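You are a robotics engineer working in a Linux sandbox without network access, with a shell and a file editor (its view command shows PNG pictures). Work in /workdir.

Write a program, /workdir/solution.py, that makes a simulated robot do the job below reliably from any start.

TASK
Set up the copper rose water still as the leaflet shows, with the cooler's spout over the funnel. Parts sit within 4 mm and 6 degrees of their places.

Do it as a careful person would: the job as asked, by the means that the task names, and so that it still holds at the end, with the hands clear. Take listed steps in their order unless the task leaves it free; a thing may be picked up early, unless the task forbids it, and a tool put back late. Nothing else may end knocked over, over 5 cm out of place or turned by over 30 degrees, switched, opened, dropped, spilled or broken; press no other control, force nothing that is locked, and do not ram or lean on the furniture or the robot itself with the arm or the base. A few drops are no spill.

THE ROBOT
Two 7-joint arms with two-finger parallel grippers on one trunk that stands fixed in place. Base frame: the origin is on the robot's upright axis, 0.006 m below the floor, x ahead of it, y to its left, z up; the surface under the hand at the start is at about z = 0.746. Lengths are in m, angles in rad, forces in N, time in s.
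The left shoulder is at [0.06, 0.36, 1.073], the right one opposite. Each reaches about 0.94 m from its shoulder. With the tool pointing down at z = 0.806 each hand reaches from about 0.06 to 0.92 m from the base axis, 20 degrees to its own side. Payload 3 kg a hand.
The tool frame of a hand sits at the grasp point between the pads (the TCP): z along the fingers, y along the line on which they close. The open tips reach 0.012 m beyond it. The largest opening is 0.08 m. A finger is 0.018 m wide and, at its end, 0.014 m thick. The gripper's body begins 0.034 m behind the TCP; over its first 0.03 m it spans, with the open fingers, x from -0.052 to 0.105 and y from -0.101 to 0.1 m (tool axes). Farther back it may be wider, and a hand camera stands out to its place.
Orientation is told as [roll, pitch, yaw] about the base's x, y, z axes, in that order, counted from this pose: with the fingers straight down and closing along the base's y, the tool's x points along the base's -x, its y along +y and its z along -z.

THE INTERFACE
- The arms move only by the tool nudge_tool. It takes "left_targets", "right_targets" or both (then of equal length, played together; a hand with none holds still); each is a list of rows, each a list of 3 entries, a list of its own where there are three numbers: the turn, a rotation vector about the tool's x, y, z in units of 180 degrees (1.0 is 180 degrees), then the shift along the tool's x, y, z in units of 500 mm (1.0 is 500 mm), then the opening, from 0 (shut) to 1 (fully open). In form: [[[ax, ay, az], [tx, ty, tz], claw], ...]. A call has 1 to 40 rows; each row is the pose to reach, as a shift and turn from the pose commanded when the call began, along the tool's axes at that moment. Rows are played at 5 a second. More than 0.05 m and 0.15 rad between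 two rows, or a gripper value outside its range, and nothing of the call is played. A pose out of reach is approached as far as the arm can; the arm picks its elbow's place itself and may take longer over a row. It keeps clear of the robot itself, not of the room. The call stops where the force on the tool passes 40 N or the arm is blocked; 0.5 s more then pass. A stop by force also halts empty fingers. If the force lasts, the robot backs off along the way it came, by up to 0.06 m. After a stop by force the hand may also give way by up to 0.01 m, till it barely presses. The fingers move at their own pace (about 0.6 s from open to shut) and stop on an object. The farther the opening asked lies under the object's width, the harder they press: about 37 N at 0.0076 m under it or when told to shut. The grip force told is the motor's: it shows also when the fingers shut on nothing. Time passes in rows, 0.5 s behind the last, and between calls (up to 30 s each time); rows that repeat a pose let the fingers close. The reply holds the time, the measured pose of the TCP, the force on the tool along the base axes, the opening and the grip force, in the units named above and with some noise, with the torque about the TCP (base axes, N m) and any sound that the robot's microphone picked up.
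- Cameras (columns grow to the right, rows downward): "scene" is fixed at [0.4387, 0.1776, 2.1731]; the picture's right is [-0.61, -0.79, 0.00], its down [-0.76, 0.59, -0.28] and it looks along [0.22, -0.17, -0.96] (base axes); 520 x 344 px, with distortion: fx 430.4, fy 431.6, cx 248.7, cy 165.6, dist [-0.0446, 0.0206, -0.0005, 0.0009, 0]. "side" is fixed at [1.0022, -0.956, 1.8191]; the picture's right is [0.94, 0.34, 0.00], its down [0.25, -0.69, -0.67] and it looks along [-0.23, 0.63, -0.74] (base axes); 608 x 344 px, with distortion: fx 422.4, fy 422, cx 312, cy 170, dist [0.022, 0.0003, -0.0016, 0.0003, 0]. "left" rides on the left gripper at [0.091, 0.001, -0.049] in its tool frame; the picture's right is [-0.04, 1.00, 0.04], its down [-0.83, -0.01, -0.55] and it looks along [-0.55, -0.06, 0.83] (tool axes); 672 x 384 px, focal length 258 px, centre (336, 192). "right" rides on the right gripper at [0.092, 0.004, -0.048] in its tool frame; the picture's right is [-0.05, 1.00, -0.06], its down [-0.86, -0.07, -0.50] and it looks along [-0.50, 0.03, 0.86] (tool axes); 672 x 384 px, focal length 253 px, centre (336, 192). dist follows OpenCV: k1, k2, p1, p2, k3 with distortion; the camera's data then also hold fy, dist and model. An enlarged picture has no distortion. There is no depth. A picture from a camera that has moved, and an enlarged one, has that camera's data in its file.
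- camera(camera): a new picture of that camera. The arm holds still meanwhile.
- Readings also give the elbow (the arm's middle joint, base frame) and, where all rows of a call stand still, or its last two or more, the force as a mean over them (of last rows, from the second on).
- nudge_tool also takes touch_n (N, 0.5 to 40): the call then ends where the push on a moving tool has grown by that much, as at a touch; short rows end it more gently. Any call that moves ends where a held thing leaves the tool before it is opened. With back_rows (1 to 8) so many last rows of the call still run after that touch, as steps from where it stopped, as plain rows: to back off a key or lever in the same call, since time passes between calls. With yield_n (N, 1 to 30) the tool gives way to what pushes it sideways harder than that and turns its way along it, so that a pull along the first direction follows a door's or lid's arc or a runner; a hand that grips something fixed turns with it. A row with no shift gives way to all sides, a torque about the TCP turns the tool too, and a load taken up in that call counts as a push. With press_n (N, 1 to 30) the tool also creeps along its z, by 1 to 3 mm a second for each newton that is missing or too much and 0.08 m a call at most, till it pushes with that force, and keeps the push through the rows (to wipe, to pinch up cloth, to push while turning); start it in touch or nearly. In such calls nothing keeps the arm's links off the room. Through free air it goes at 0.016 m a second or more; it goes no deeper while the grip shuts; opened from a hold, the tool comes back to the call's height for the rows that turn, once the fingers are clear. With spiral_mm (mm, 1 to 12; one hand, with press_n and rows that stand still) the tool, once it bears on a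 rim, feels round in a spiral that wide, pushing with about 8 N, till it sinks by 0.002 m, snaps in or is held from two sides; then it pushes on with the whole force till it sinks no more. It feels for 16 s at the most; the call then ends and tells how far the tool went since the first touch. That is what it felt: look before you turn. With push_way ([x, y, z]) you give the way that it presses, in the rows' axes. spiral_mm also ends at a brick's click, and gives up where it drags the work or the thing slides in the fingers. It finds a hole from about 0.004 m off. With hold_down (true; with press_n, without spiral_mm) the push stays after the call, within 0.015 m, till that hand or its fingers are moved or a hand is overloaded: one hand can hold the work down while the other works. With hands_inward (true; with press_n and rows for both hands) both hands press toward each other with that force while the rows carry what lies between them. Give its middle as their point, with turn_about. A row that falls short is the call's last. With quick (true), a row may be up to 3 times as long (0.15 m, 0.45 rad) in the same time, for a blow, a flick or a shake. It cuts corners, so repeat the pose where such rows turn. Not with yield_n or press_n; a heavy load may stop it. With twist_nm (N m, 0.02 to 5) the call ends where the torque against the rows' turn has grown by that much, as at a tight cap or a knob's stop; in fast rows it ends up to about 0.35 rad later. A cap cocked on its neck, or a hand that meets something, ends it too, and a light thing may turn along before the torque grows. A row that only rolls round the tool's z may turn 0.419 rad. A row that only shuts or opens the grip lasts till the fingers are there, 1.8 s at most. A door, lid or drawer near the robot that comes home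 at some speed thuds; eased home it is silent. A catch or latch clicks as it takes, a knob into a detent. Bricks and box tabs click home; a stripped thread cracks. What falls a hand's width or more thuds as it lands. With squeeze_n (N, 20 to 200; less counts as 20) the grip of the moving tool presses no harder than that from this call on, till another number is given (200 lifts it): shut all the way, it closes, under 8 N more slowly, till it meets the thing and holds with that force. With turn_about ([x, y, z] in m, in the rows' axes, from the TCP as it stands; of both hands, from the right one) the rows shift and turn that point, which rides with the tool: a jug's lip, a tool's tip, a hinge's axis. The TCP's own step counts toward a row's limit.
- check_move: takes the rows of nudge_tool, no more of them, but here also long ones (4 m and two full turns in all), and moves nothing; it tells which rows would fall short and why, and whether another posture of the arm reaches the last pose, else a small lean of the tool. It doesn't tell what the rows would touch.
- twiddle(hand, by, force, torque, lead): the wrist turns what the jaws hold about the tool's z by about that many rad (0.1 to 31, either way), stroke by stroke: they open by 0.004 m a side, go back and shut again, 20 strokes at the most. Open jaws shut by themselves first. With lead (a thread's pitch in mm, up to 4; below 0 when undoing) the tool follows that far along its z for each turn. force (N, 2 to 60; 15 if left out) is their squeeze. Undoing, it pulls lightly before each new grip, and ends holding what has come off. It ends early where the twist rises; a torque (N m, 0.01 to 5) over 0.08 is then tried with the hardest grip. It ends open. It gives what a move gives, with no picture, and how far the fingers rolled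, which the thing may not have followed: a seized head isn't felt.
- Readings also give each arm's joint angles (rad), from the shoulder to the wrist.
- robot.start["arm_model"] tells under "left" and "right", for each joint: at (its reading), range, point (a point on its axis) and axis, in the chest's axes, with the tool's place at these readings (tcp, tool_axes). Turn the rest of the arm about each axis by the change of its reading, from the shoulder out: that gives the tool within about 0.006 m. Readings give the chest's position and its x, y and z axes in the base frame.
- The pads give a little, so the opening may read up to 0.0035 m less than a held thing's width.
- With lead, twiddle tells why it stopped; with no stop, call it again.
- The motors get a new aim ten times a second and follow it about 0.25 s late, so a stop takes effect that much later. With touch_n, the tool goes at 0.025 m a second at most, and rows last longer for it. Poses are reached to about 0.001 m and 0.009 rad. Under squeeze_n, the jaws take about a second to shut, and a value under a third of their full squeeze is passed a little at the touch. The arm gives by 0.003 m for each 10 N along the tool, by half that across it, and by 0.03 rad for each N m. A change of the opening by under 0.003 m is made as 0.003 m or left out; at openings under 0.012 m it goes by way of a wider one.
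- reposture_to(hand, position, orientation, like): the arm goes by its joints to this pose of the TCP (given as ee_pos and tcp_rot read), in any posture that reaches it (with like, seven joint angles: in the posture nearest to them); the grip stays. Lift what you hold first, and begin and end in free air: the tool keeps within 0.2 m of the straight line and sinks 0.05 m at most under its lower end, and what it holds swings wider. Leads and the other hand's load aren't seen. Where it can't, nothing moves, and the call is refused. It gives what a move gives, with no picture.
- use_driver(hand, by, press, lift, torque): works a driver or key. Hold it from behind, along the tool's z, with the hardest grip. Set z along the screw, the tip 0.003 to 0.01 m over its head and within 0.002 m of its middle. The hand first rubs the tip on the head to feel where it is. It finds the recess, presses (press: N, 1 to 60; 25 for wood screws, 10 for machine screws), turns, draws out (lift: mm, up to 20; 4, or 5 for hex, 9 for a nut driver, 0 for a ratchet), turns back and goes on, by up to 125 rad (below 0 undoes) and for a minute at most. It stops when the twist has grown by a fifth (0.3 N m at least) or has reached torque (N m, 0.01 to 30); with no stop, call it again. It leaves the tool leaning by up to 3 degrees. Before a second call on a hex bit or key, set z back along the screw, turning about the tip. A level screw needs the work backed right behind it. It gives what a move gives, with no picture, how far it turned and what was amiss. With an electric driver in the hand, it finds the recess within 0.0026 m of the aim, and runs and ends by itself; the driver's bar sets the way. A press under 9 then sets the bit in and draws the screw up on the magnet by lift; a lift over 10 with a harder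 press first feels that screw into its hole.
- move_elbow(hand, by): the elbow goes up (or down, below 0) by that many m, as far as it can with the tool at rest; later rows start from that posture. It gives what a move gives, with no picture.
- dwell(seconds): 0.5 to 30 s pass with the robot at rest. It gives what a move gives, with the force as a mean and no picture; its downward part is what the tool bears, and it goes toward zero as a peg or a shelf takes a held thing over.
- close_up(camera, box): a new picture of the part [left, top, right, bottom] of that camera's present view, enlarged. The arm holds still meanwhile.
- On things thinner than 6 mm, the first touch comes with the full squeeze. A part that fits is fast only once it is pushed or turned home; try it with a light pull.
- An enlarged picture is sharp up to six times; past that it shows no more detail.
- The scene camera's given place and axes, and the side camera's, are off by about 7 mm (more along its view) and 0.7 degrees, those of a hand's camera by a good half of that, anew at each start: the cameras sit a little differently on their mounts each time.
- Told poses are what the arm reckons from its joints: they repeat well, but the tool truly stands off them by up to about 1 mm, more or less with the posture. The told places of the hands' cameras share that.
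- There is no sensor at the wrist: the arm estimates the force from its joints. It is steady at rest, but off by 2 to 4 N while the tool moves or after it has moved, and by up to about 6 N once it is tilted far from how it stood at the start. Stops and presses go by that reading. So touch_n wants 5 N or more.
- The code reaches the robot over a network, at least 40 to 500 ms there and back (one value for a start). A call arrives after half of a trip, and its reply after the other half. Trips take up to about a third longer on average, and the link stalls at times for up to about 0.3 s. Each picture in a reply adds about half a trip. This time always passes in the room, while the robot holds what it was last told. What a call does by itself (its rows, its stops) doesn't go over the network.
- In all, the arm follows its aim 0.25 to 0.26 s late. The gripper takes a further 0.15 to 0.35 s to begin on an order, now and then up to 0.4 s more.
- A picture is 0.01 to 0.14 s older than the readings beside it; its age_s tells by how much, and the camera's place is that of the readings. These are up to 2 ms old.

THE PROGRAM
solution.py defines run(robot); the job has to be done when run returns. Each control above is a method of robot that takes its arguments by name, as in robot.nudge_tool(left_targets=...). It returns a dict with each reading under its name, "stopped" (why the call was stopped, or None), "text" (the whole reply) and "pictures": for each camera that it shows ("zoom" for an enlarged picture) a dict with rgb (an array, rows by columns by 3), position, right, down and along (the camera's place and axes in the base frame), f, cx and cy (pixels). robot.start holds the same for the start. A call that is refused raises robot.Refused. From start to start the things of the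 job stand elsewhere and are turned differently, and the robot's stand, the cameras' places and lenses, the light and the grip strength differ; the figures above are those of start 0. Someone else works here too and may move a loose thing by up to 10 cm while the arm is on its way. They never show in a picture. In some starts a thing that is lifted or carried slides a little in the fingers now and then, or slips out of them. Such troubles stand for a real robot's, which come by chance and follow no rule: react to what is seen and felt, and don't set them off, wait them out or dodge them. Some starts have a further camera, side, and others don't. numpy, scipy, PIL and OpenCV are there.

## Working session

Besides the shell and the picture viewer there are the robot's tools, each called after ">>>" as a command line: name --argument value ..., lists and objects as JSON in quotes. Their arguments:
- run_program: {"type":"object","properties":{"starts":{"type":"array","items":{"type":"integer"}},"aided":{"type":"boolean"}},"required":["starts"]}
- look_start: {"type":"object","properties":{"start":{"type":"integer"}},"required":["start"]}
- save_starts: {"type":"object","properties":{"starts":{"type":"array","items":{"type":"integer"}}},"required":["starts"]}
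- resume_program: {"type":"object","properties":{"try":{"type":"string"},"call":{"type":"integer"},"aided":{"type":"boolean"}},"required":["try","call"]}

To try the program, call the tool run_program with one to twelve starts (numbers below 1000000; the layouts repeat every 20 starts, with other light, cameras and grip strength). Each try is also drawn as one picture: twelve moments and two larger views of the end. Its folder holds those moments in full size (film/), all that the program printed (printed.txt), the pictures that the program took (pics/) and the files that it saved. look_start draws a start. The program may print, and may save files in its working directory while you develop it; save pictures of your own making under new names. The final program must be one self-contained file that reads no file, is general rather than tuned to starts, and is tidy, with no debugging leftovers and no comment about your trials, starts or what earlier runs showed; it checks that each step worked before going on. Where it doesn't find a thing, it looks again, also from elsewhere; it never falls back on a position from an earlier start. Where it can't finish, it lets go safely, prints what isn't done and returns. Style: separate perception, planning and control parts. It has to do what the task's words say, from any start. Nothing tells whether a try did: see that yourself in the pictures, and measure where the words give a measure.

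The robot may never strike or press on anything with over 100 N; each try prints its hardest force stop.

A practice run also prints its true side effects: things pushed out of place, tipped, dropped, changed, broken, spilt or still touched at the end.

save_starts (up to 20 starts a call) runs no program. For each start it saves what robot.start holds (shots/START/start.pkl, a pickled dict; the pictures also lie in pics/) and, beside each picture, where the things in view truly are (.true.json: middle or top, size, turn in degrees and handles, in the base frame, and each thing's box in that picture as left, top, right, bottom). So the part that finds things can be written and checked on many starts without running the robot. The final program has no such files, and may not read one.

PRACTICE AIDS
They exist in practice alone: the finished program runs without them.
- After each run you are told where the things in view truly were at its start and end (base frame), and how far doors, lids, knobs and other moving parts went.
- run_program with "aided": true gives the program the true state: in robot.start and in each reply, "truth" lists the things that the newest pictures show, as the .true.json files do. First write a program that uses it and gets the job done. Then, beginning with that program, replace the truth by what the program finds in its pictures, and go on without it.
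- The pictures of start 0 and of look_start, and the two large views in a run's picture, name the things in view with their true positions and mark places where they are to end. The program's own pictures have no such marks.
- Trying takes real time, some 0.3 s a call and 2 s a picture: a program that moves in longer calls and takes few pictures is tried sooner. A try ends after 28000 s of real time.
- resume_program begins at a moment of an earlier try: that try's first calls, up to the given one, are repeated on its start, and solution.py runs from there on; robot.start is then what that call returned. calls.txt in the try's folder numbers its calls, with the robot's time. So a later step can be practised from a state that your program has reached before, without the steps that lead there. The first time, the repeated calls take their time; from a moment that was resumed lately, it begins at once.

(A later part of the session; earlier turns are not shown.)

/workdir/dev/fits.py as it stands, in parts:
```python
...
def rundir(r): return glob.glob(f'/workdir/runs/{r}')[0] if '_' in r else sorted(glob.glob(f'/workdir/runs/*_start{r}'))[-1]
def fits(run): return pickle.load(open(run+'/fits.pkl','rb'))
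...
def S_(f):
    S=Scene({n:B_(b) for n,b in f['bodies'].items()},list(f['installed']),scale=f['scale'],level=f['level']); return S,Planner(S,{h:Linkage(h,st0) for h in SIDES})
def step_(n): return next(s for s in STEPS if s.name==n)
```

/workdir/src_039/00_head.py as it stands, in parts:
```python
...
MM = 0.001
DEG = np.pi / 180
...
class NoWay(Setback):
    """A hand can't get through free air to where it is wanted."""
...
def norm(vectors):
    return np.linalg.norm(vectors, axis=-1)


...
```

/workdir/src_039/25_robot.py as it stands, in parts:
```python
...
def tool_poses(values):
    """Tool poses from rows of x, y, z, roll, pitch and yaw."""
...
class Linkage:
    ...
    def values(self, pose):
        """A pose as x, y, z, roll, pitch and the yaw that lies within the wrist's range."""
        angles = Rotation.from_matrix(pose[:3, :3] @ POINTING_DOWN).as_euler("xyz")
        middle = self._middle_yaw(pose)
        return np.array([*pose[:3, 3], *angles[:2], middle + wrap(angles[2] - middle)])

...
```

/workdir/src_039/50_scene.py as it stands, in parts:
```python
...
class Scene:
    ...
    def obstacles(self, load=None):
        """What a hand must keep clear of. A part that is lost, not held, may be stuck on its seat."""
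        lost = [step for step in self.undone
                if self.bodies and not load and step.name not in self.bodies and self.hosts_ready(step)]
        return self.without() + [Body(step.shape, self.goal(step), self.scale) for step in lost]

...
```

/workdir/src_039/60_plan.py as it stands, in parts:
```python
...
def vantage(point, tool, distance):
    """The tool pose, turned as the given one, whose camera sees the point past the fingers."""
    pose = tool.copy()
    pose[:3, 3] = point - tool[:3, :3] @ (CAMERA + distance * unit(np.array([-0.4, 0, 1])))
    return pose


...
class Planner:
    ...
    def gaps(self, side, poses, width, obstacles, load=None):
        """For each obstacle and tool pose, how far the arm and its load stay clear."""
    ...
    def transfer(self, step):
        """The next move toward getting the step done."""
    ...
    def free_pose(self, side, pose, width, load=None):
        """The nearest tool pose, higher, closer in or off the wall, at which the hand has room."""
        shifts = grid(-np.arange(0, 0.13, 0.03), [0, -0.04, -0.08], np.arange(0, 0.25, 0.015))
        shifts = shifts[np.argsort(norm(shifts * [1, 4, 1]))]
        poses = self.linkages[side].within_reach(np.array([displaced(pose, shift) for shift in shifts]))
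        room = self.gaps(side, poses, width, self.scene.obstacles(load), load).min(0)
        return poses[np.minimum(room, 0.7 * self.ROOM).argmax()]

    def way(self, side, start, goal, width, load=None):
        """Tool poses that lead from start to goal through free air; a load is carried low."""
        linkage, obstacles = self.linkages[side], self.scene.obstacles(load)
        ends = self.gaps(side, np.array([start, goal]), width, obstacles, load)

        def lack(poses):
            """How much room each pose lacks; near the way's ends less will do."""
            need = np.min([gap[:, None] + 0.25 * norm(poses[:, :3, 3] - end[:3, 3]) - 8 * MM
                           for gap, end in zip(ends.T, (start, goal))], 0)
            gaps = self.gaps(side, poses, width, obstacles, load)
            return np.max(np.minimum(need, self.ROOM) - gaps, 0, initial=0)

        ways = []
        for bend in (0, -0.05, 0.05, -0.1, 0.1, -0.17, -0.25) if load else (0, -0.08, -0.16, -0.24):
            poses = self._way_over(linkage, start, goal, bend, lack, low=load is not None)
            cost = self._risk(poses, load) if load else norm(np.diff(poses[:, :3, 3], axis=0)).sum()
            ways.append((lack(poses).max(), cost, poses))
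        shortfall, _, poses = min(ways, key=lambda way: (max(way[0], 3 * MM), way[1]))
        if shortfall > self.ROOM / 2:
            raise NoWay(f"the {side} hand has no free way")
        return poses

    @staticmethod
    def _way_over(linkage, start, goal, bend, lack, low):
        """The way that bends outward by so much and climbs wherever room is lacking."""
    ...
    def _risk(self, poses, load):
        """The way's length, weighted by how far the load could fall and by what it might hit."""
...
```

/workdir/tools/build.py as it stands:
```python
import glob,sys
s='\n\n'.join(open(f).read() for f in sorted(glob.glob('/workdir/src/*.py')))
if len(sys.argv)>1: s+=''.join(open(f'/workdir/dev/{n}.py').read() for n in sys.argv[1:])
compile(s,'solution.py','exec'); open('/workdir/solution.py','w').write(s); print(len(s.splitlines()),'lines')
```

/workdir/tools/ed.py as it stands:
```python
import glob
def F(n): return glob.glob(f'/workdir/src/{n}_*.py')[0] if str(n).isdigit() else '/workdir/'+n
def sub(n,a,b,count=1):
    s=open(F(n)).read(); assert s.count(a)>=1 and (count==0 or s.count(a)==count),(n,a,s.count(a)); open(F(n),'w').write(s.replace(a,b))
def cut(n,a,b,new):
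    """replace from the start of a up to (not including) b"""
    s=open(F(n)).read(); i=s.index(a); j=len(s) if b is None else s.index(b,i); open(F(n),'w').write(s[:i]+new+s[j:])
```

```bash
cd /workdir && cp solution_039.py solution.py && grep -E 'press' runs/043_start207/cyc.txt | cut -c1-110 | sed -n '1,14p'; python - <<'E'
import re,numpy as np
for tag in('press','short'):
    T=[];F=[]
    for l in open('/workdir/runs/043_start207/cyc.txt'):
        if f' {tag} ' in l:
            g=re.findall(r'\[([^]]*)\]',l); F.append(np.fromstring(g[1],sep=' ')); T.append(np.fromstring(g[2],sep=' '))
    T=np.array(T);F=np.array(F); print(tag,len(T),'F',F.mean(0).round(1),abs(F).max(0),'T',T.mean(0).round(2),abs(T).max(0))
E
grep -h -B1 'RELEASE' runs/03[4-8]_start*/log.txt | grep -c RELEASE; grep -l 'passed its limit\|the force on the tool p' runs/0[2-3]*_start*/log.txt | head
```

```text
0 press [  0.3   1.1 -15.7] [-0.7 -1.3 -0.3] [0.27 0.02 0.07] 57.3 stopped in row 11 (left hand): the force on
2 press [  0.2   0.3 -15.3] [-1.2 -0.2 -2.6] [ 0.26 -0.01  0.  ] 57.3 stopped in row 11 (left hand): the force
4 press [  0.7  -0.3 -15.9] [-1.   0.4  0.3] [0.13 0.11 0.03] 57.3 stopped in row 11 (left hand): the force on
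6 press [ -0.2  -0.4 -15.8] [-1.  -0.1  0.3] [ 0.01 -0.05 -0.07] 57.3 stopped in row 12 (left hand): the force
8 press [  0.9  -0.3 -15.7] [-1.1 -0.9  0.4] [ 0.33  0.03 -0.02] 57.3 stopped in row 12 (left hand): the force
10 press [  1.   -0.8 -15.8] [-1.5  0.2 -1. ] [ 0.14 -0.03 -0.07] 57.3 stopped in row 12 (left hand): the forc
12 press [ -0.4  -1.  -15.6] [-0.4 -1.3 -0.5] [ 0.27 -0.14  0.  ] 57.3 stopped in row 12 (left hand): the forc
14 press [  0.9   0.7 -15.9] [-0.9 -0.3  0.3] [ 0.31 -0.18  0.06] 57.3 stopped in row 12 (left hand): the forc
16 press [  0.5   0.3 -15.7] [-0.1 -0.1 -0.7] [ 0.25  0.14 -0.05] 57.3 stopped in row 12 (left hand): the forc
18 press [  0.2  -0.4 -15.8] [-1.1 -1.4 -0.3] [ 0.18 -0.02 -0.1 ] 57.3 stopped in row 11 (left hand): the forc
20 press [ -0.4   0.9 -15.7] [-1.2 -1.1 -0.2] [ 0.28 -0.02 -0.03] 57.3 stopped in row 12 (left hand): the forc
22 press [ -0.2  -0.5 -16. ] [-0.3 -0.6  0. ] [ 0.08 -0.02  0.09] 57.3 stopped in row 11 (left hand): the forc
24 press [ -0.2   0.2 -15.8] [-1.4 -0.6  0. ] [0.34 0.06 0.02] 57.3 stopped in row 12 (left hand): the force o
26 press [  0.7   0.6 -15.8] [-0.4 -0.8  1.1] [0.26 0.06 0.2 ] 57.3 stopped in row 12 (left hand): the force o
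press 120 F [-0.1 -0.6  0.7] [2.  2.  2.6] T [ 0.21  0.12 -0.02] [0.44 0.44 0.2 ]
short 120 F [ 0.1 -0.6 -0.9] [2.6 2.6 2.5] T [0.18 0.12 0.03] [0.46 0.42 0.23]
551
```

```bash
cd /workdir && cat > dev/ends.py <<'E'
import sys,glob,cv2,numpy as np,os
tiles=[]
for d in sorted(glob.glob(f'/workdir/runs/{sys.argv[1]}_start*')):
    P=sorted(glob.glob(d+'/pics/*.png'),key=lambda f:int(os.path.basename(f).split('_')[0]))
    Z=[p for p in P if 'zoom' in p]
    for f in (Z[-4],Z[-2]):
        im=cv2.resize(cv2.imread(f),(336,192),interpolation=cv2.INTER_AREA)
        cv2.putText(im,d.split('start')[-1],(4,16),0,.55,(0,255,255),2); tiles.append(im)
while len(tiles)%4: tiles.append(tiles[0]*0)
cv2.imwrite('/workdir/dev/pics/ends.png',np.vstack([np.hstack(tiles[i:i+4]) for i in range(0,len(tiles),4)]))
E
python dev/ends.py 039; ls runs/039_start201/pics | sort -V | tail -8
```

```text
677_left.json
677_left.png
682_zoom.json
682_zoom.png
684_zoom.json
684_zoom.png
686_zoom.json
686_zoom.png
```

View /workdir/dev/pics/ends.png

```text
The path /workdir/dev/pics/ends.png does not exist. Please provide a valid path.
```

```bash
cd /workdir && ls -d pics dev/pics 2>&1; mkdir -p dev/pics && python dev/ends.py 039 && ls -la dev/pics/ends.png
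```

```text
ls: cannot access 'dev/pics': No such file or directory
pics
-rw-r--r-- 1 agent agent 1931130 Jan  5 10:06 dev/pics/ends.png
```

View /workdir/dev/pics/ends.png

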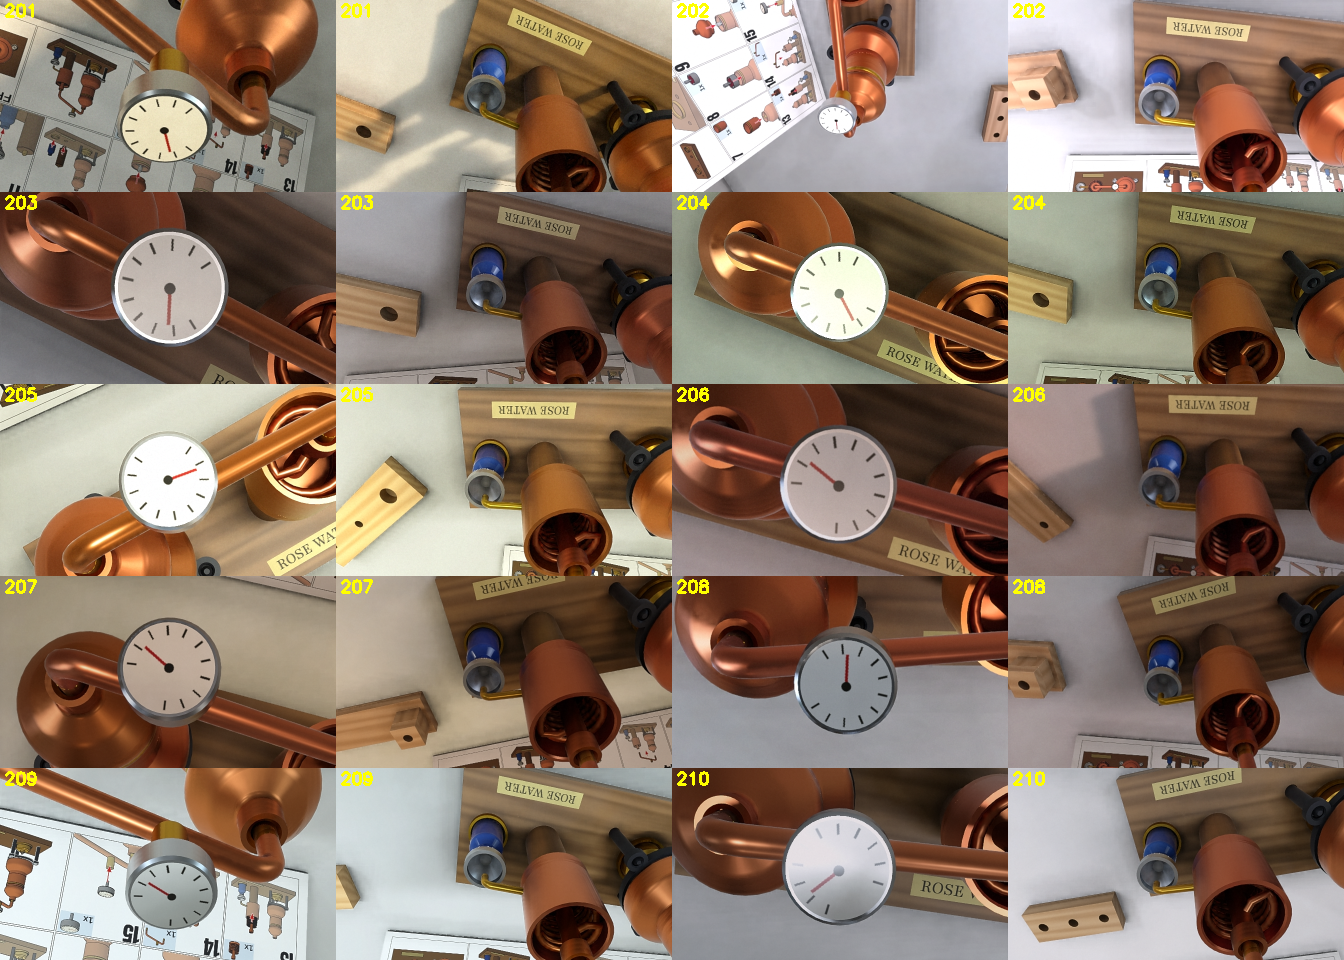

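```bash
cd /workdir && cat dev/pp.py | head -40; ls dev | tr '\n' ' '
```

```text
from fits import *
ims=[]
def rv(a,b): return Rotation.from_matrix(a[:3,:3].T@b[:3,:3]).as_rotvec()/DEG
for a in sys.argv[1:]:
    r,*ids=a.split(':'); run=rundir(r); F,_=fits(run); load=None; o=[]
    for i,f in enumerate(F):
        if f['kind']=='fit' and f['name']=='pipe': load=None
        if f['kind']=='load' and f['b'][0]=='PIPE':
            v=V_(run,f['views'][0]); h0=B_(f['a']); old=B_(f['b'])
            if load is None: load=first=inverse(f['tool'])@h0.pose
            h,q=find_in_hand(v,h0.at(f['tool']@load),f['tool']); load=inverse(f['tool'])@h.pose
            ref=f['tool']@first
            o.append(f"{rv(ref,old.pose)[1]:.1f}>{rv(ref,h.pose)[1]:.1f}"+(f" q{q:.2f}" if q<.7 else ""))
            if str(i) in ids: ims.append(draw(v,[h]))
    print(r[1:3]+r[8:],*o,end='; ')
if ims: cv2.imwrite('/workdir/pics/m.png',mont(ims,2,1))
```

```bash
cd /workdir && cat src/50_scene.py
```

```text
# ======================================================================================
# Perception: where everything is
# ======================================================================================


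@dataclass
class Scene:
    """The bodies on the table by name, and which of the parts are in place."""
    bodies: dict = field(default_factory=dict)
    installed: list = field(default_factory=list)
    doubted: set = field(default_factory=set)
    homes: dict = field(default_factory=dict)      # the poses in which things were first found
    last_seen: dict = field(default_factory=dict)  # where things were before they went missing
    scale: float = 1.0
    level: float = 0.0

    FOUND = 0.33
    FIXTURES = ("table", "walls", "leaflet")

    def furnish(self, views, table, board):
        self.scale, self.level = board.scale, board.outer(BOARD.low)[2]
        table = table.at(displaced(table.pose, (self.level - table.origin[2]) * UP))
        self.bodies = {"table": table, "walls": Body(WALLS, table.pose), "board": board,
                       "leaflet": find_leaflet(views, table)}

    @property
    def undone(self):
        return [step for step in STEPS if step.name not in self.installed]

    def without(self, *names):
        return [body for name, body in self.bodies.items() if name not in names]

    def obstacles(self, load=None):
        """What a hand must keep clear of. A part that is lost, not held, may be stuck on its seat."""
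        lost = [step for step in self.undone
                if self.bodies and not load and step.name not in self.bodies and self.hosts_ready(step)]
        return self.without() + [Body(step.shape, self.goal(step), self.scale) for step in lost]

    def near(self, point, *but):
        """The things that stand near enough to hide some of what is at the point."""
        return [body for body in self.without(*but, *self.FIXTURES) if body.distance(point) < 0.16]

    def around(self, name):
        return self.near(self.bodies[name].middle, name)

    def loose(self):
        """The parts that stand free on the table, by name."""
        return {step.name: self.bodies[step.name] for step in self.undone
                if step.name in self.bodies and step.name not in RACKED}

    def could_rest(self, name, body):
        """Whether a part could be as the body is: borne on all sides, and in nothing but a slot.

        A loose part that it overlaps a little may have given way.
        """
        points = body.filling
        depths = {key: 0.01 for key, other in self.loose().items() if norm(other.middle - body.middle) > 0.03}
        if name in RACKED and tilt_of(body.pose) < 15 * DEG:
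            depths.update(dict.fromkeys(("board", *RACKS), np.inf))
        gaps = {key: other.distance(points) for key, other in self.bodies.items()}
        gaps = np.min([gap - np.clip(gap, -depths.get(key, 0), 0) for key, gap in gaps.items()], 0)
        bearing = (points[gaps < 6 * MM] - points.mean(0)) @ unit(spread_over(1, 0.5)).T
        return gaps.min() > -2.5 * MM and bearing.max(0, initial=-1).min() > -5 * MM

    def standing(self, shape):
        return Body(shape, frame((0, 0, self.level - shape.low[2] * self.scale)), self.scale)

    def gone(self, views, share):
        """The things of which the views show less than that share of what they should."""
        names = []
        for name, body in self.bodies.items():
            if name not in self.FIXTURES:
                found, total = count_edges(views, body, spread_over(2 * MM, 2 * MM), 1.3 * MM,
                                           self.without(name, "table", "walls"))
                if total.min() > 20 + 5 * len(views) and found.max() < share * total.min():
                    names.append(name)
        return names

    def forget(self, name):
        if name in self.bodies:
            self.last_seen[name] = self.bodies.pop(name).middle
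        self.installed = [other for other in self.installed if other != name]

    def recover(self, name, body, views):
        """Notes where a lost part was found, and measures the loose parts that it may have nudged."""
        nudged = [key for key, other in self.loose().items() if other.distance(body.filling).min() < 4 * MM]
        self.bodies[name] = body
        for other in nudged:
            self.refine(other, views, tilt=0)

    def take_stock(self, survey):
        """Finds the racks and the parts, standing as they are laid out."""
        wanted = {step.name: step.shape for step in STEPS if step.name not in RACKED}
        wanted.update({**RACKS, "pipe rack": RACKED_PIPE})
        for name in sorted(wanted, key=lambda name: -np.prod(wanted[name].high - wanted[name].low)):
            self._find(survey, name, wanted[name])
        self._look_in_racks(survey.views)
        self.homes = {name: body.pose for name, body in self.bodies.items()}

    def update(self, survey):
        """Follows the board and the racks, and forgets the parts that are not where they were."""
        if "board" in self.gone(survey.views, 0.55):
            board = self.bodies["board"]
            turns = [board.turned(yaw * DEG * UP) for yaw in range(-30, 31, 2)]
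            found = ranked(survey.views, turns, spread_over(0.1, 5 * MM), 5 * MM)[0][0]
            found, _ = fit_body(survey.views, found, (0.005, 0.005, 0), (0, 0, 0.03), 8 * MM)
            self.bodies.update(self.moved(["board", *self.installed], found.pose @ inverse(board.pose)))
        shifted = set(self.gone(survey.views, 0.5)) - {"board", *self.installed}
        for name in (shifted | self.doubted | set(self.gone(survey.views, 0.25))) - {"board"}:
            self.forget(name)
        self.doubted.clear()
        for name in RACKS.keys() - self.bodies.keys():
            self._find(survey, name, RACKS[name])
            self._look_in_racks(survey.views)

    def leads(self, step, survey, thorough=False):
        """The places where a lost part may have come to rest, the likeliest first."""
        part, last_seen, places = self.standing(step.shape), self.last_seen.get(step.name), []
        if thorough and last_seen is not None:
            copies = [copy.shifted((last_seen - copy.middle) * (1 - UP) + rise * MM * UP)
                      for copy in fallen_copies(part) for rise in (5, 16)]
            places.append(ranked(survey.views, copies, spread_over(0.15, 6 * MM), 4 * MM)[0][0].middle)
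        known = self.without("table", "walls")
        bare_table = Survey([view.apart_from(known) for view in survey.views], survey.table)
        strays = [lead for lead in bare_table.leads(fallen_copies(part), known, 100) if lead[2] > 0.4]
        copies = [copy.shifted(rise * UP) for copy in fallen_copies(part)
                  for rise in (0, -BOARD.low[2] * self.scale)]
        for guess, _, _ in strays + survey.leads(copies, known, 300, near=last_seen):
            if all(norm(guess.middle - place) > 0.04 for place in places):
                places.append(guess.middle)
        seats = [self.goal(step)] if self.hosts_ready(step) else []
        seats += [self.homes[step.name]] if step.name in RACKED and step.name in self.homes else []
        for body in map(part.at, seats):
            score = edge_scores(survey.views, body, spread_over(4 * MM, MM), MM, self.near(body.middle)).max()
            places.insert(0 if score > self.FOUND else 1, body.middle)
        return places

    def _find(self, survey, name, shape):
        body, score = survey.find(self.standing(shape), self.without("table", "walls"))
        if score > self.FOUND:
            self.bodies[name] = body

    def _look_in_racks(self, views):
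        if "pipe rack" in self.bodies:
            self.bodies["pipe rack"] = replace(self.bodies["pipe rack"], shape=PIPE_RACK)
        self._look_in_slots(views, "pipe rack", ["pipe"], PIPE, [(0, 0, 0)])
        self._look_in_slots(views, "leg rack", LEGS, LEG, LEG_SLOTS)
        for step in STEPS:
            if step.name in RACK_SLOTS:
                slots = np.array([(1, 1, 1), (-1, 1, 1)]) * RACK_SLOTS[step.name]
                self._look_in_slots(views, "small parts rack", [step.name], step.shape, slots)

    def _look_in_slots(self, views, rack_name, names, shape, slots):
        if rack_name not in self.bodies:
            return
        rack = self.bodies[rack_name]
        guesses = [replace(rack, shape=shape, pose=rack.pose @ frame(np.array(slot) * MM * rack.scale))
                   for slot in slots]
        scored = ranked(views, guesses, spread_over(6 * MM, MM), MM, self.near(rack.middle))
        found = [body for body, score in scored if score > self.FOUND
                 and all(norm(other.origin - body.origin) > 0.02 for other in self.without(rack_name))]
        self.bodies.update(zip([name for name in names if name not in self.bodies], found))

    def refine(self, name, views, pivot=None, tilt=0.01):
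        """Measures a thing anew in close views; tells whether it was seen."""
        body, others = self.bodies[name], self.around(name)
        pivot = frame(body.middle if pivot is None else pivot)
        spread = (2 * MM, 2 * MM, 1.5 * MM), (tilt, tilt, 0.03 if shows_turn(body) else 0)
        guess = ranked(views, [body], spread_over(8 * MM, MM), MM, others)[0][0]
        starts = [guess] if norm(guess.origin - body.origin) < 2.5 * MM else [body, guess]
        body, quality = max((fit_body(views, find_spin(views, start, others), *spread, 3 * MM, others, pivot)
                             for start in starts), key=lambda fit: fit[1])
        if quality > SEEN:
            self.bodies[name] = body
        return quality > SEEN

    def resting_on(self, name):
        """The steps whose parts are in place on the named one or higher up, the topmost last."""
        names = {name}
        for step in STEPS:
            if step.name in self.installed and any(joint.host in names for joint in step.joints):
                names.add(step.name)
                yield step

    def hosts_ready(self, step):
        return all(joint.host in ("board", *self.installed) for joint in step.joints)

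    def mouths(self, step):
        """Where the step's part first meets each of its hosts."""
        return [self.bodies[joint.host].outer((joint.on_host + step.depth * UP) * MM)
                for joint in step.joints]

    def goal(self, step):
        """The pose in which the step's part belongs, going by where its hosts are."""
        on_hosts = np.array([self.bodies[joint.host].outer(np.array(joint.on_host) * MM)
                             for joint in step.joints])
        on_part = np.array([joint.on_part for joint in step.joints]) * MM * self.scale
        yaw = yaw_of(self.bodies["board"].pose)
        if len(step.joints) > 1:
            there, here = ((points - points.mean(0)) @ [1, 1j, 0] for points in (on_hosts, on_part))
            yaw = np.angle(there @ here.conj())
        return frame(on_hosts.mean(0), yaw) @ frame(-on_part.mean(0))

    def seated(self, step):
        """Whether the step's part is where it belongs."""
        part = self.bodies[step.name]
        turn = yaw_of(part.pose) - yaw_of(self.goal(step))
        twist = wrap(turn, step.shape.period) if step.shape.period else 0
        ideal = part.at(self.goal(step) @ frame(yaw=turn - twist))
        return norm(part.middle - ideal.middle) < 3 * MM and max(tilt_of(part.pose), abs(twist)) < 4 * DEG

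    def finished(self):
        """The scene as it will be with every part in its place."""
        scene = replace(self, bodies=dict(self.bodies))
        for step in STEPS:
            scene.bodies[step.name] = Body(step.shape, scene.goal(step), self.scale)
        return scene

    def moved(self, names, motion):
        """The named bodies after a common motion."""
        return {name: self.bodies[name].at(motion @ self.bodies[name].pose) for name in names}
```

```bash
cd /workdir/dev && cat fits.py | head -30; cat why.py | head -30; cat plan.py | head -60
```

```text
from core import *
import os
def B_(t): return Body(globals()[t[0]],t[1],t[2])
def V_(run,d):
    v=View.__new__(View); v.rgb=np.ascontiguousarray(cv2.imread(f'{run}/v/{d["file"]}')[...,::-1]); v.size=np.array(v.rgb.shape[1::-1]); v.pose,v.told,v.focal,v.centre=d['pose'],d['told'],d['focal'],d['centre']; v.screens=tuple(map(B_,d['screens'])); v._responses={}; return v
def rundir(r): return glob.glob(f'/workdir/runs/{r}')[0] if '_' in r else sorted(glob.glob(f'/workdir/runs/*_start{r}'))[-1]
def fits(run): return pickle.load(open(run+'/fits.pkl','rb'))
if __name__=='__main__':
    run=rundir(sys.argv[1]); F,_=fits(run); ims=[]
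    for a in sys.argv[3:]:
        i,_,k=a.partition(':'); f=F[int(i)]
        for d in (f['views'] if not k else [f['views'][int(j)] for j in k.split(',')]):
            v=V_(run,d); ims.append(draw(v,[B_(f['b'])],[B_(o) for o in f['others']]) if 'b' in f else v.rgb[...,::-1].copy())
            cv2.putText(ims[-1],a,(5,20),0,.7,(255,0,255),2)
    c=int(sys.argv[2]); cv2.imwrite('/workdir/pics/m.png',mont(ims,c,min(1,2.2/c)))
st0=pickle.load(open('/workdir/shots/0/start.pkl','rb'))
def S_(f):
    S=Scene({n:B_(b) for n,b in f['bodies'].items()},list(f['installed']),scale=f['scale'],level=f['level']); return S,Planner(S,{h:Linkage(h,st0) for h in SIDES})
def step_(n): return next(s for s in STEPS if s.name==n)
from fits import *
# why.py START NAME [k]: which obstacles block taking / placing
F,T=fits(rundir(sys.argv[1])); n=sys.argv[2]; i=[i for i,f in enumerate(F) if f['kind']=='plan' and f['name']==n][int(sys.argv[3]) if len(sys.argv)>3 else -1]
S,P=S_(F[i]); st=step_(n); p=S.bodies[n].pose; print('#',i,S.bodies[n].middle*1e3,'axis',p[:3,2],'goal',S.goal(st)[:3,3]*1e3)
k=54+6*round(tilt_of(p)/(6*DEG)); A=np.arange(-k,k+1,6)
for side in SIDES:
  for hold in st.holds:
    G=P._grips(hold,p,A*DEG); print(side,hold.width,'take',A[np.isfinite(P._grip_costs(side,st,hold,G,p).min(1))],'place',A[np.isfinite(P._grip_costs(side,st,hold,G,S.goal(st),True).min(1))])
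print('near',{m:round(b.distance(S.bodies[n].filling).min()*1e3) for m,b in S.bodies.items() if m!=n and b.distance(S.bodies[n].filling).min()<.08})
from core import *
import time,os
B=pickle.load(open('dev/boards.pkl','rb'))
st0=pickle.load(open('shots/0/start.pkl','rb'))
def scene_of(st,fresh=False):
    f=f'dev/scene{st}.pkl'; names={id(v):k for k,v in globals().items() if isinstance(v,Shape)}
    if fresh or not os.path.exists(f):
        L=survey_log(st); V=[mkview(p,B[st,p['cam']][0]) for p in L if p['tag']=='full']
        t,q=find_table(V,.746); S=Scene(); S.furnish(V,t,Body(BOARD,B[st,'left'][1],B[st,'left'][2])); S.take_stock(Survey(V,S.bodies["table"]))
        err=[min([norm((b.origin-true_body(t,S.scale).origin)[:2]) for b in S.bodies.values() if b.shape is true_body(t,1).shape]+[9]) for t in truths(st)]
        print(st,'table',round(q,2),t.origin*1e3,'leaf',S.bodies['leaflet'].scale.round(2),'n',len(S.bodies),'err',round(max(err)*1e3,1),'gone',S.gone(V,.55),[n for v in V for n in S.gone([v],.35)])
        pickle.dump((S.scale,S.level,{k:(names[id(b.shape)],b.pose,b.scale) for k,b in S.bodies.items()}),open(f,'wb'))
    S=Scene(); S.scale,S.level,b=pickle.load(open(f,'rb')); S.bodies={k:Body(globals()[n],p,s) for k,(n,p,s) in b.items()}; S.installed=[]; S.doubted=set()
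    return S
def simulate(S):
    P=Planner(S,{h:Linkage(h,st0) for h in SIDES}); o=[]
    def do(T):
        b=S.bodies[T.step.name]
        if T.side is None: o.append(T.step.name+' INF'); S.bodies[T.step.name]=b.at(S.goal(T.step)); return
        v=P.linkages[T.side].values(b.pose@T.grip); k=T.step.holds.index(T.hold)
        if abs(v[4])>31*DEG or k or T.spot is not None or T.cost>6.5: o.append(f'{T.step.name[:4]} {T.side[0]}{v[4]/DEG:.0f}{"*"*k}:{T.cost:.0f}'+('>' if T.spot is not None else '')+(f'>{norm(b.at(T.spot).middle-b.middle)*1e3:.0f}mm,{(yaw_of(T.spot)-yaw_of(b.pose))/DEG:.0f}' if T.sliding else ''))
        S.bodies.update(S.moved(T.sliding or [T.step.name],(S.goal(T.step) if T.spot is None else T.spot)@inverse(b.pose)))
    S.homes={n:b.pose for n,b in S.bodies.items()}
    for step in STEPS:
        for k in range(4):
            T=P.transfer(step); do(T)
            if T.spot is None: break
        S.installed.append(step.name)
    return o
if __name__=='__main__':
  for a in sys.argv[1:]:
    st,*j=map(int,a.split(':')); S=scene_of(st); t0=time.time()
    if j:
        M=scene_of(j[0]).bodies['table'].pose@inverse(S.bodies['table'].pose); S.bodies=S.moved(list(S.bodies),M); S.level=S.bodies['table'].origin[2]
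    print(a,*simulate(S),f'({time.time()-t0:.0f}s)',flush=True)
```

```bash
cd /workdir/dev && cat > noway.py <<'E'
from fits import *
F,_=fits(rundir('038_start70')); S,P=S_(F[153]); T=P.transfer(step_('pipe')); L=P.linkages[T.side]
start=tool_poses([.7658,-.0524,1.0488,0,-12*DEG,40.1*DEG])[0]
b=S.bodies['pipe']; goal=P.free_pose(T.side,vantage(b.middle,b.pose@T.grip,.18),.08)
print(T.side,L.values(goal)*[1e3,1e3,1e3,57,57,57])
names=list(S.bodies)+['parked']; obs=S.obstacles()
old=P._way_over
def wo(linkage,s,g,bend,lack,low):
    for lo in (True,False):
        p=old(linkage,s,g,bend,lack,lo); l=lack(p); G=P.gaps(T.side,p,.08,obs)
        print(bend,lo,round(l.max()*1e3,1),names[G[:,l.argmax()].argmin()],p[l.argmax(),:3,3]*1e3)
    return p
P._way_over=wo
try: P.way(T.side,start,goal,.08)
except NoWay as e: print(e)
E
python noway.py
```

```text
right [577.65 235.25 914.22  -0.   -11.94  20.85]
0 True 0.0 dome [ 765.8  -52.4 1048.8]
0 False 69.4 parked [ 547.23  200.27 1243.86]
-0.08 True 0.0 dome [ 765.8  -52.4 1048.8]
-0.08 False 69.4 parked [ 547.23  200.27 1243.86]
-0.16 True 0.0 dome [ 765.8  -52.4 1048.8]
-0.16 False 69.4 parked [ 547.23  200.27 1243.86]
-0.24 True 0.0 dome [ 765.8  -52.4 1048.8]
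-0.24 False 69.4 parked [ 547.23  200.27 1243.86]
the right hand has no free way
```

```bash
cd /workdir && PYTHONPATH=tools python - <<'E'
from ed import *
sub('60_plan','''        ways = []
        for bend in (0, -0.05, 0.05, -0.1, 0.1, -0.17, -0.25) if load else (0, -0.08, -0.16, -0.24):
            poses = self._way_over(linkage, start, goal, bend, lack, low=load is not None)
            cost = self._risk(poses, load) if load else norm(np.diff(poses[:, :3, 3], axis=0)).sum()
            ways.append((lack(poses).max(), cost, poses))
        shortfall, _, poses = min(ways, key=lambda way: (max(way[0], 3 * MM), way[1]))
        if shortfall > self.ROOM / 2:
            raise NoWay(f"the {side} hand has no free way")
        return poses
''','''        for low in (True,) if load else (False, True):
            ways = []
            for bend in (0, -0.05, 0.05, -0.1, 0.1, -0.17, -0.25) if load else (0, -0.08, -0.16, -0.24):
                poses = self._way_over(linkage, start, goal, bend, lack, low)
                cost = self._risk(poses, load) if load else norm(np.diff(poses[:, :3, 3], axis=0)).sum()
                ways.append((lack(poses).max(), cost, poses))
            shortfall, _, poses = min(ways, key=lambda way: (max(way[0], 3 * MM), way[1]))
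            if shortfall <= self.ROOM / 2:
                return poses
        raise NoWay(f"the {side} hand has no free way")
''')
E
python tools/build.py tail && python tools/lint.py; cd dev && sed -i 's/^P._way_over=wo/#&/; s/^try: P.way(T.side,start,goal,.08)/try: print(len(P.way(T.side,start,goal,.08)))/' noway.py && python noway.py
cat > leaf.py <<'E'
import sys,glob,cv2,numpy as np,os
T=[]
for d in sorted(glob.glob(f'/workdir/runs/{sys.argv[1]}_start*')):
    P=sorted(glob.glob(d+'/pics/*_left.png'),key=lambda f:int(os.path.basename(f).split('_')[0]))
    im=cv2.imread(P[int(sys.argv[2])]); cv2.putText(im,d.split('start')[-1],(4,16),0,.55,(0,255,255),2); T.append(im)
cv2.imwrite('/workdir/pics/m.png',np.vstack([np.hstack(T[i:i+2]) for i in range(0,4,2)]))
E
python leaf.py 039 5
```

```text
2452 lines
long lines [] total 2334
right [577.65 235.25 914.22  -0.   -11.94  20.85]
the right hand has no free wayTraceback (most recent call last):
  File "<stdin>", line 2, in <module>
  File "/workdir/tools/ed.py", line 4, in sub
    s=open(F(n)).read(); assert s.count(a)>=1 and (count==0 or s.count(a)==count),(n,a,s.count(a)); open(F(n),'w').write(s.replace(a,b))
      ~~~~^^^^^^
FileNotFoundError: [Errno 2] No such file or directory: '/workdir/60_plan'
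```

```bash
cd /workdir && cat tools/ed.py | head -3; PYTHONPATH=tools python - <<'E'
from ed import *
sub('src/60_plan.py','''        ways = []
        for bend in (0, -0.05, 0.05, -0.1, 0.1, -0.17, -0.25) if load else (0, -0.08, -0.16, -0.24):
            poses = self._way_over(linkage, start, goal, bend, lack, low=load is not None)
            cost = self._risk(poses, load) if load else norm(np.diff(poses[:, :3, 3], axis=0)).sum()
            ways.append((lack(poses).max(), cost, poses))
        shortfall, _, poses = min(ways, key=lambda way: (max(way[0], 3 * MM), way[1]))
        if shortfall > self.ROOM / 2:
            raise NoWay(f"the {side} hand has no free way")
        return poses
''','''        for low in (True,) if load else (False, True):
            ways = []
            for bend in (0, -0.05, 0.05, -0.1, 0.1, -0.17, -0.25) if load else (0, -0.08, -0.16, -0.24):
                poses = self._way_over(linkage, start, goal, bend, lack, low)
                cost = self._risk(poses, load) if load else norm(np.diff(poses[:, :3, 3], axis=0)).sum()
                ways.append((lack(poses).max(), cost, poses))
            shortfall, _, poses = min(ways, key=lambda way: (max(way[0], 3 * MM), way[1]))
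            if shortfall <= self.ROOM / 2:
                return poses
        raise NoWay(f"the {side} hand has no free way")
''')
E
python tools/build.py tail && python tools/lint.py; cd dev && python noway.py
```

```text
import glob
def F(n): return glob.glob(f'/workdir/src/{n}_*.py')[0] if str(n).isdigit() else '/workdir/'+n
def sub(n,a,b,count=1):
2453 lines
long lines [] total 2335
right [577.65 235.25 914.22  -0.   -11.94  20.85]
19
```

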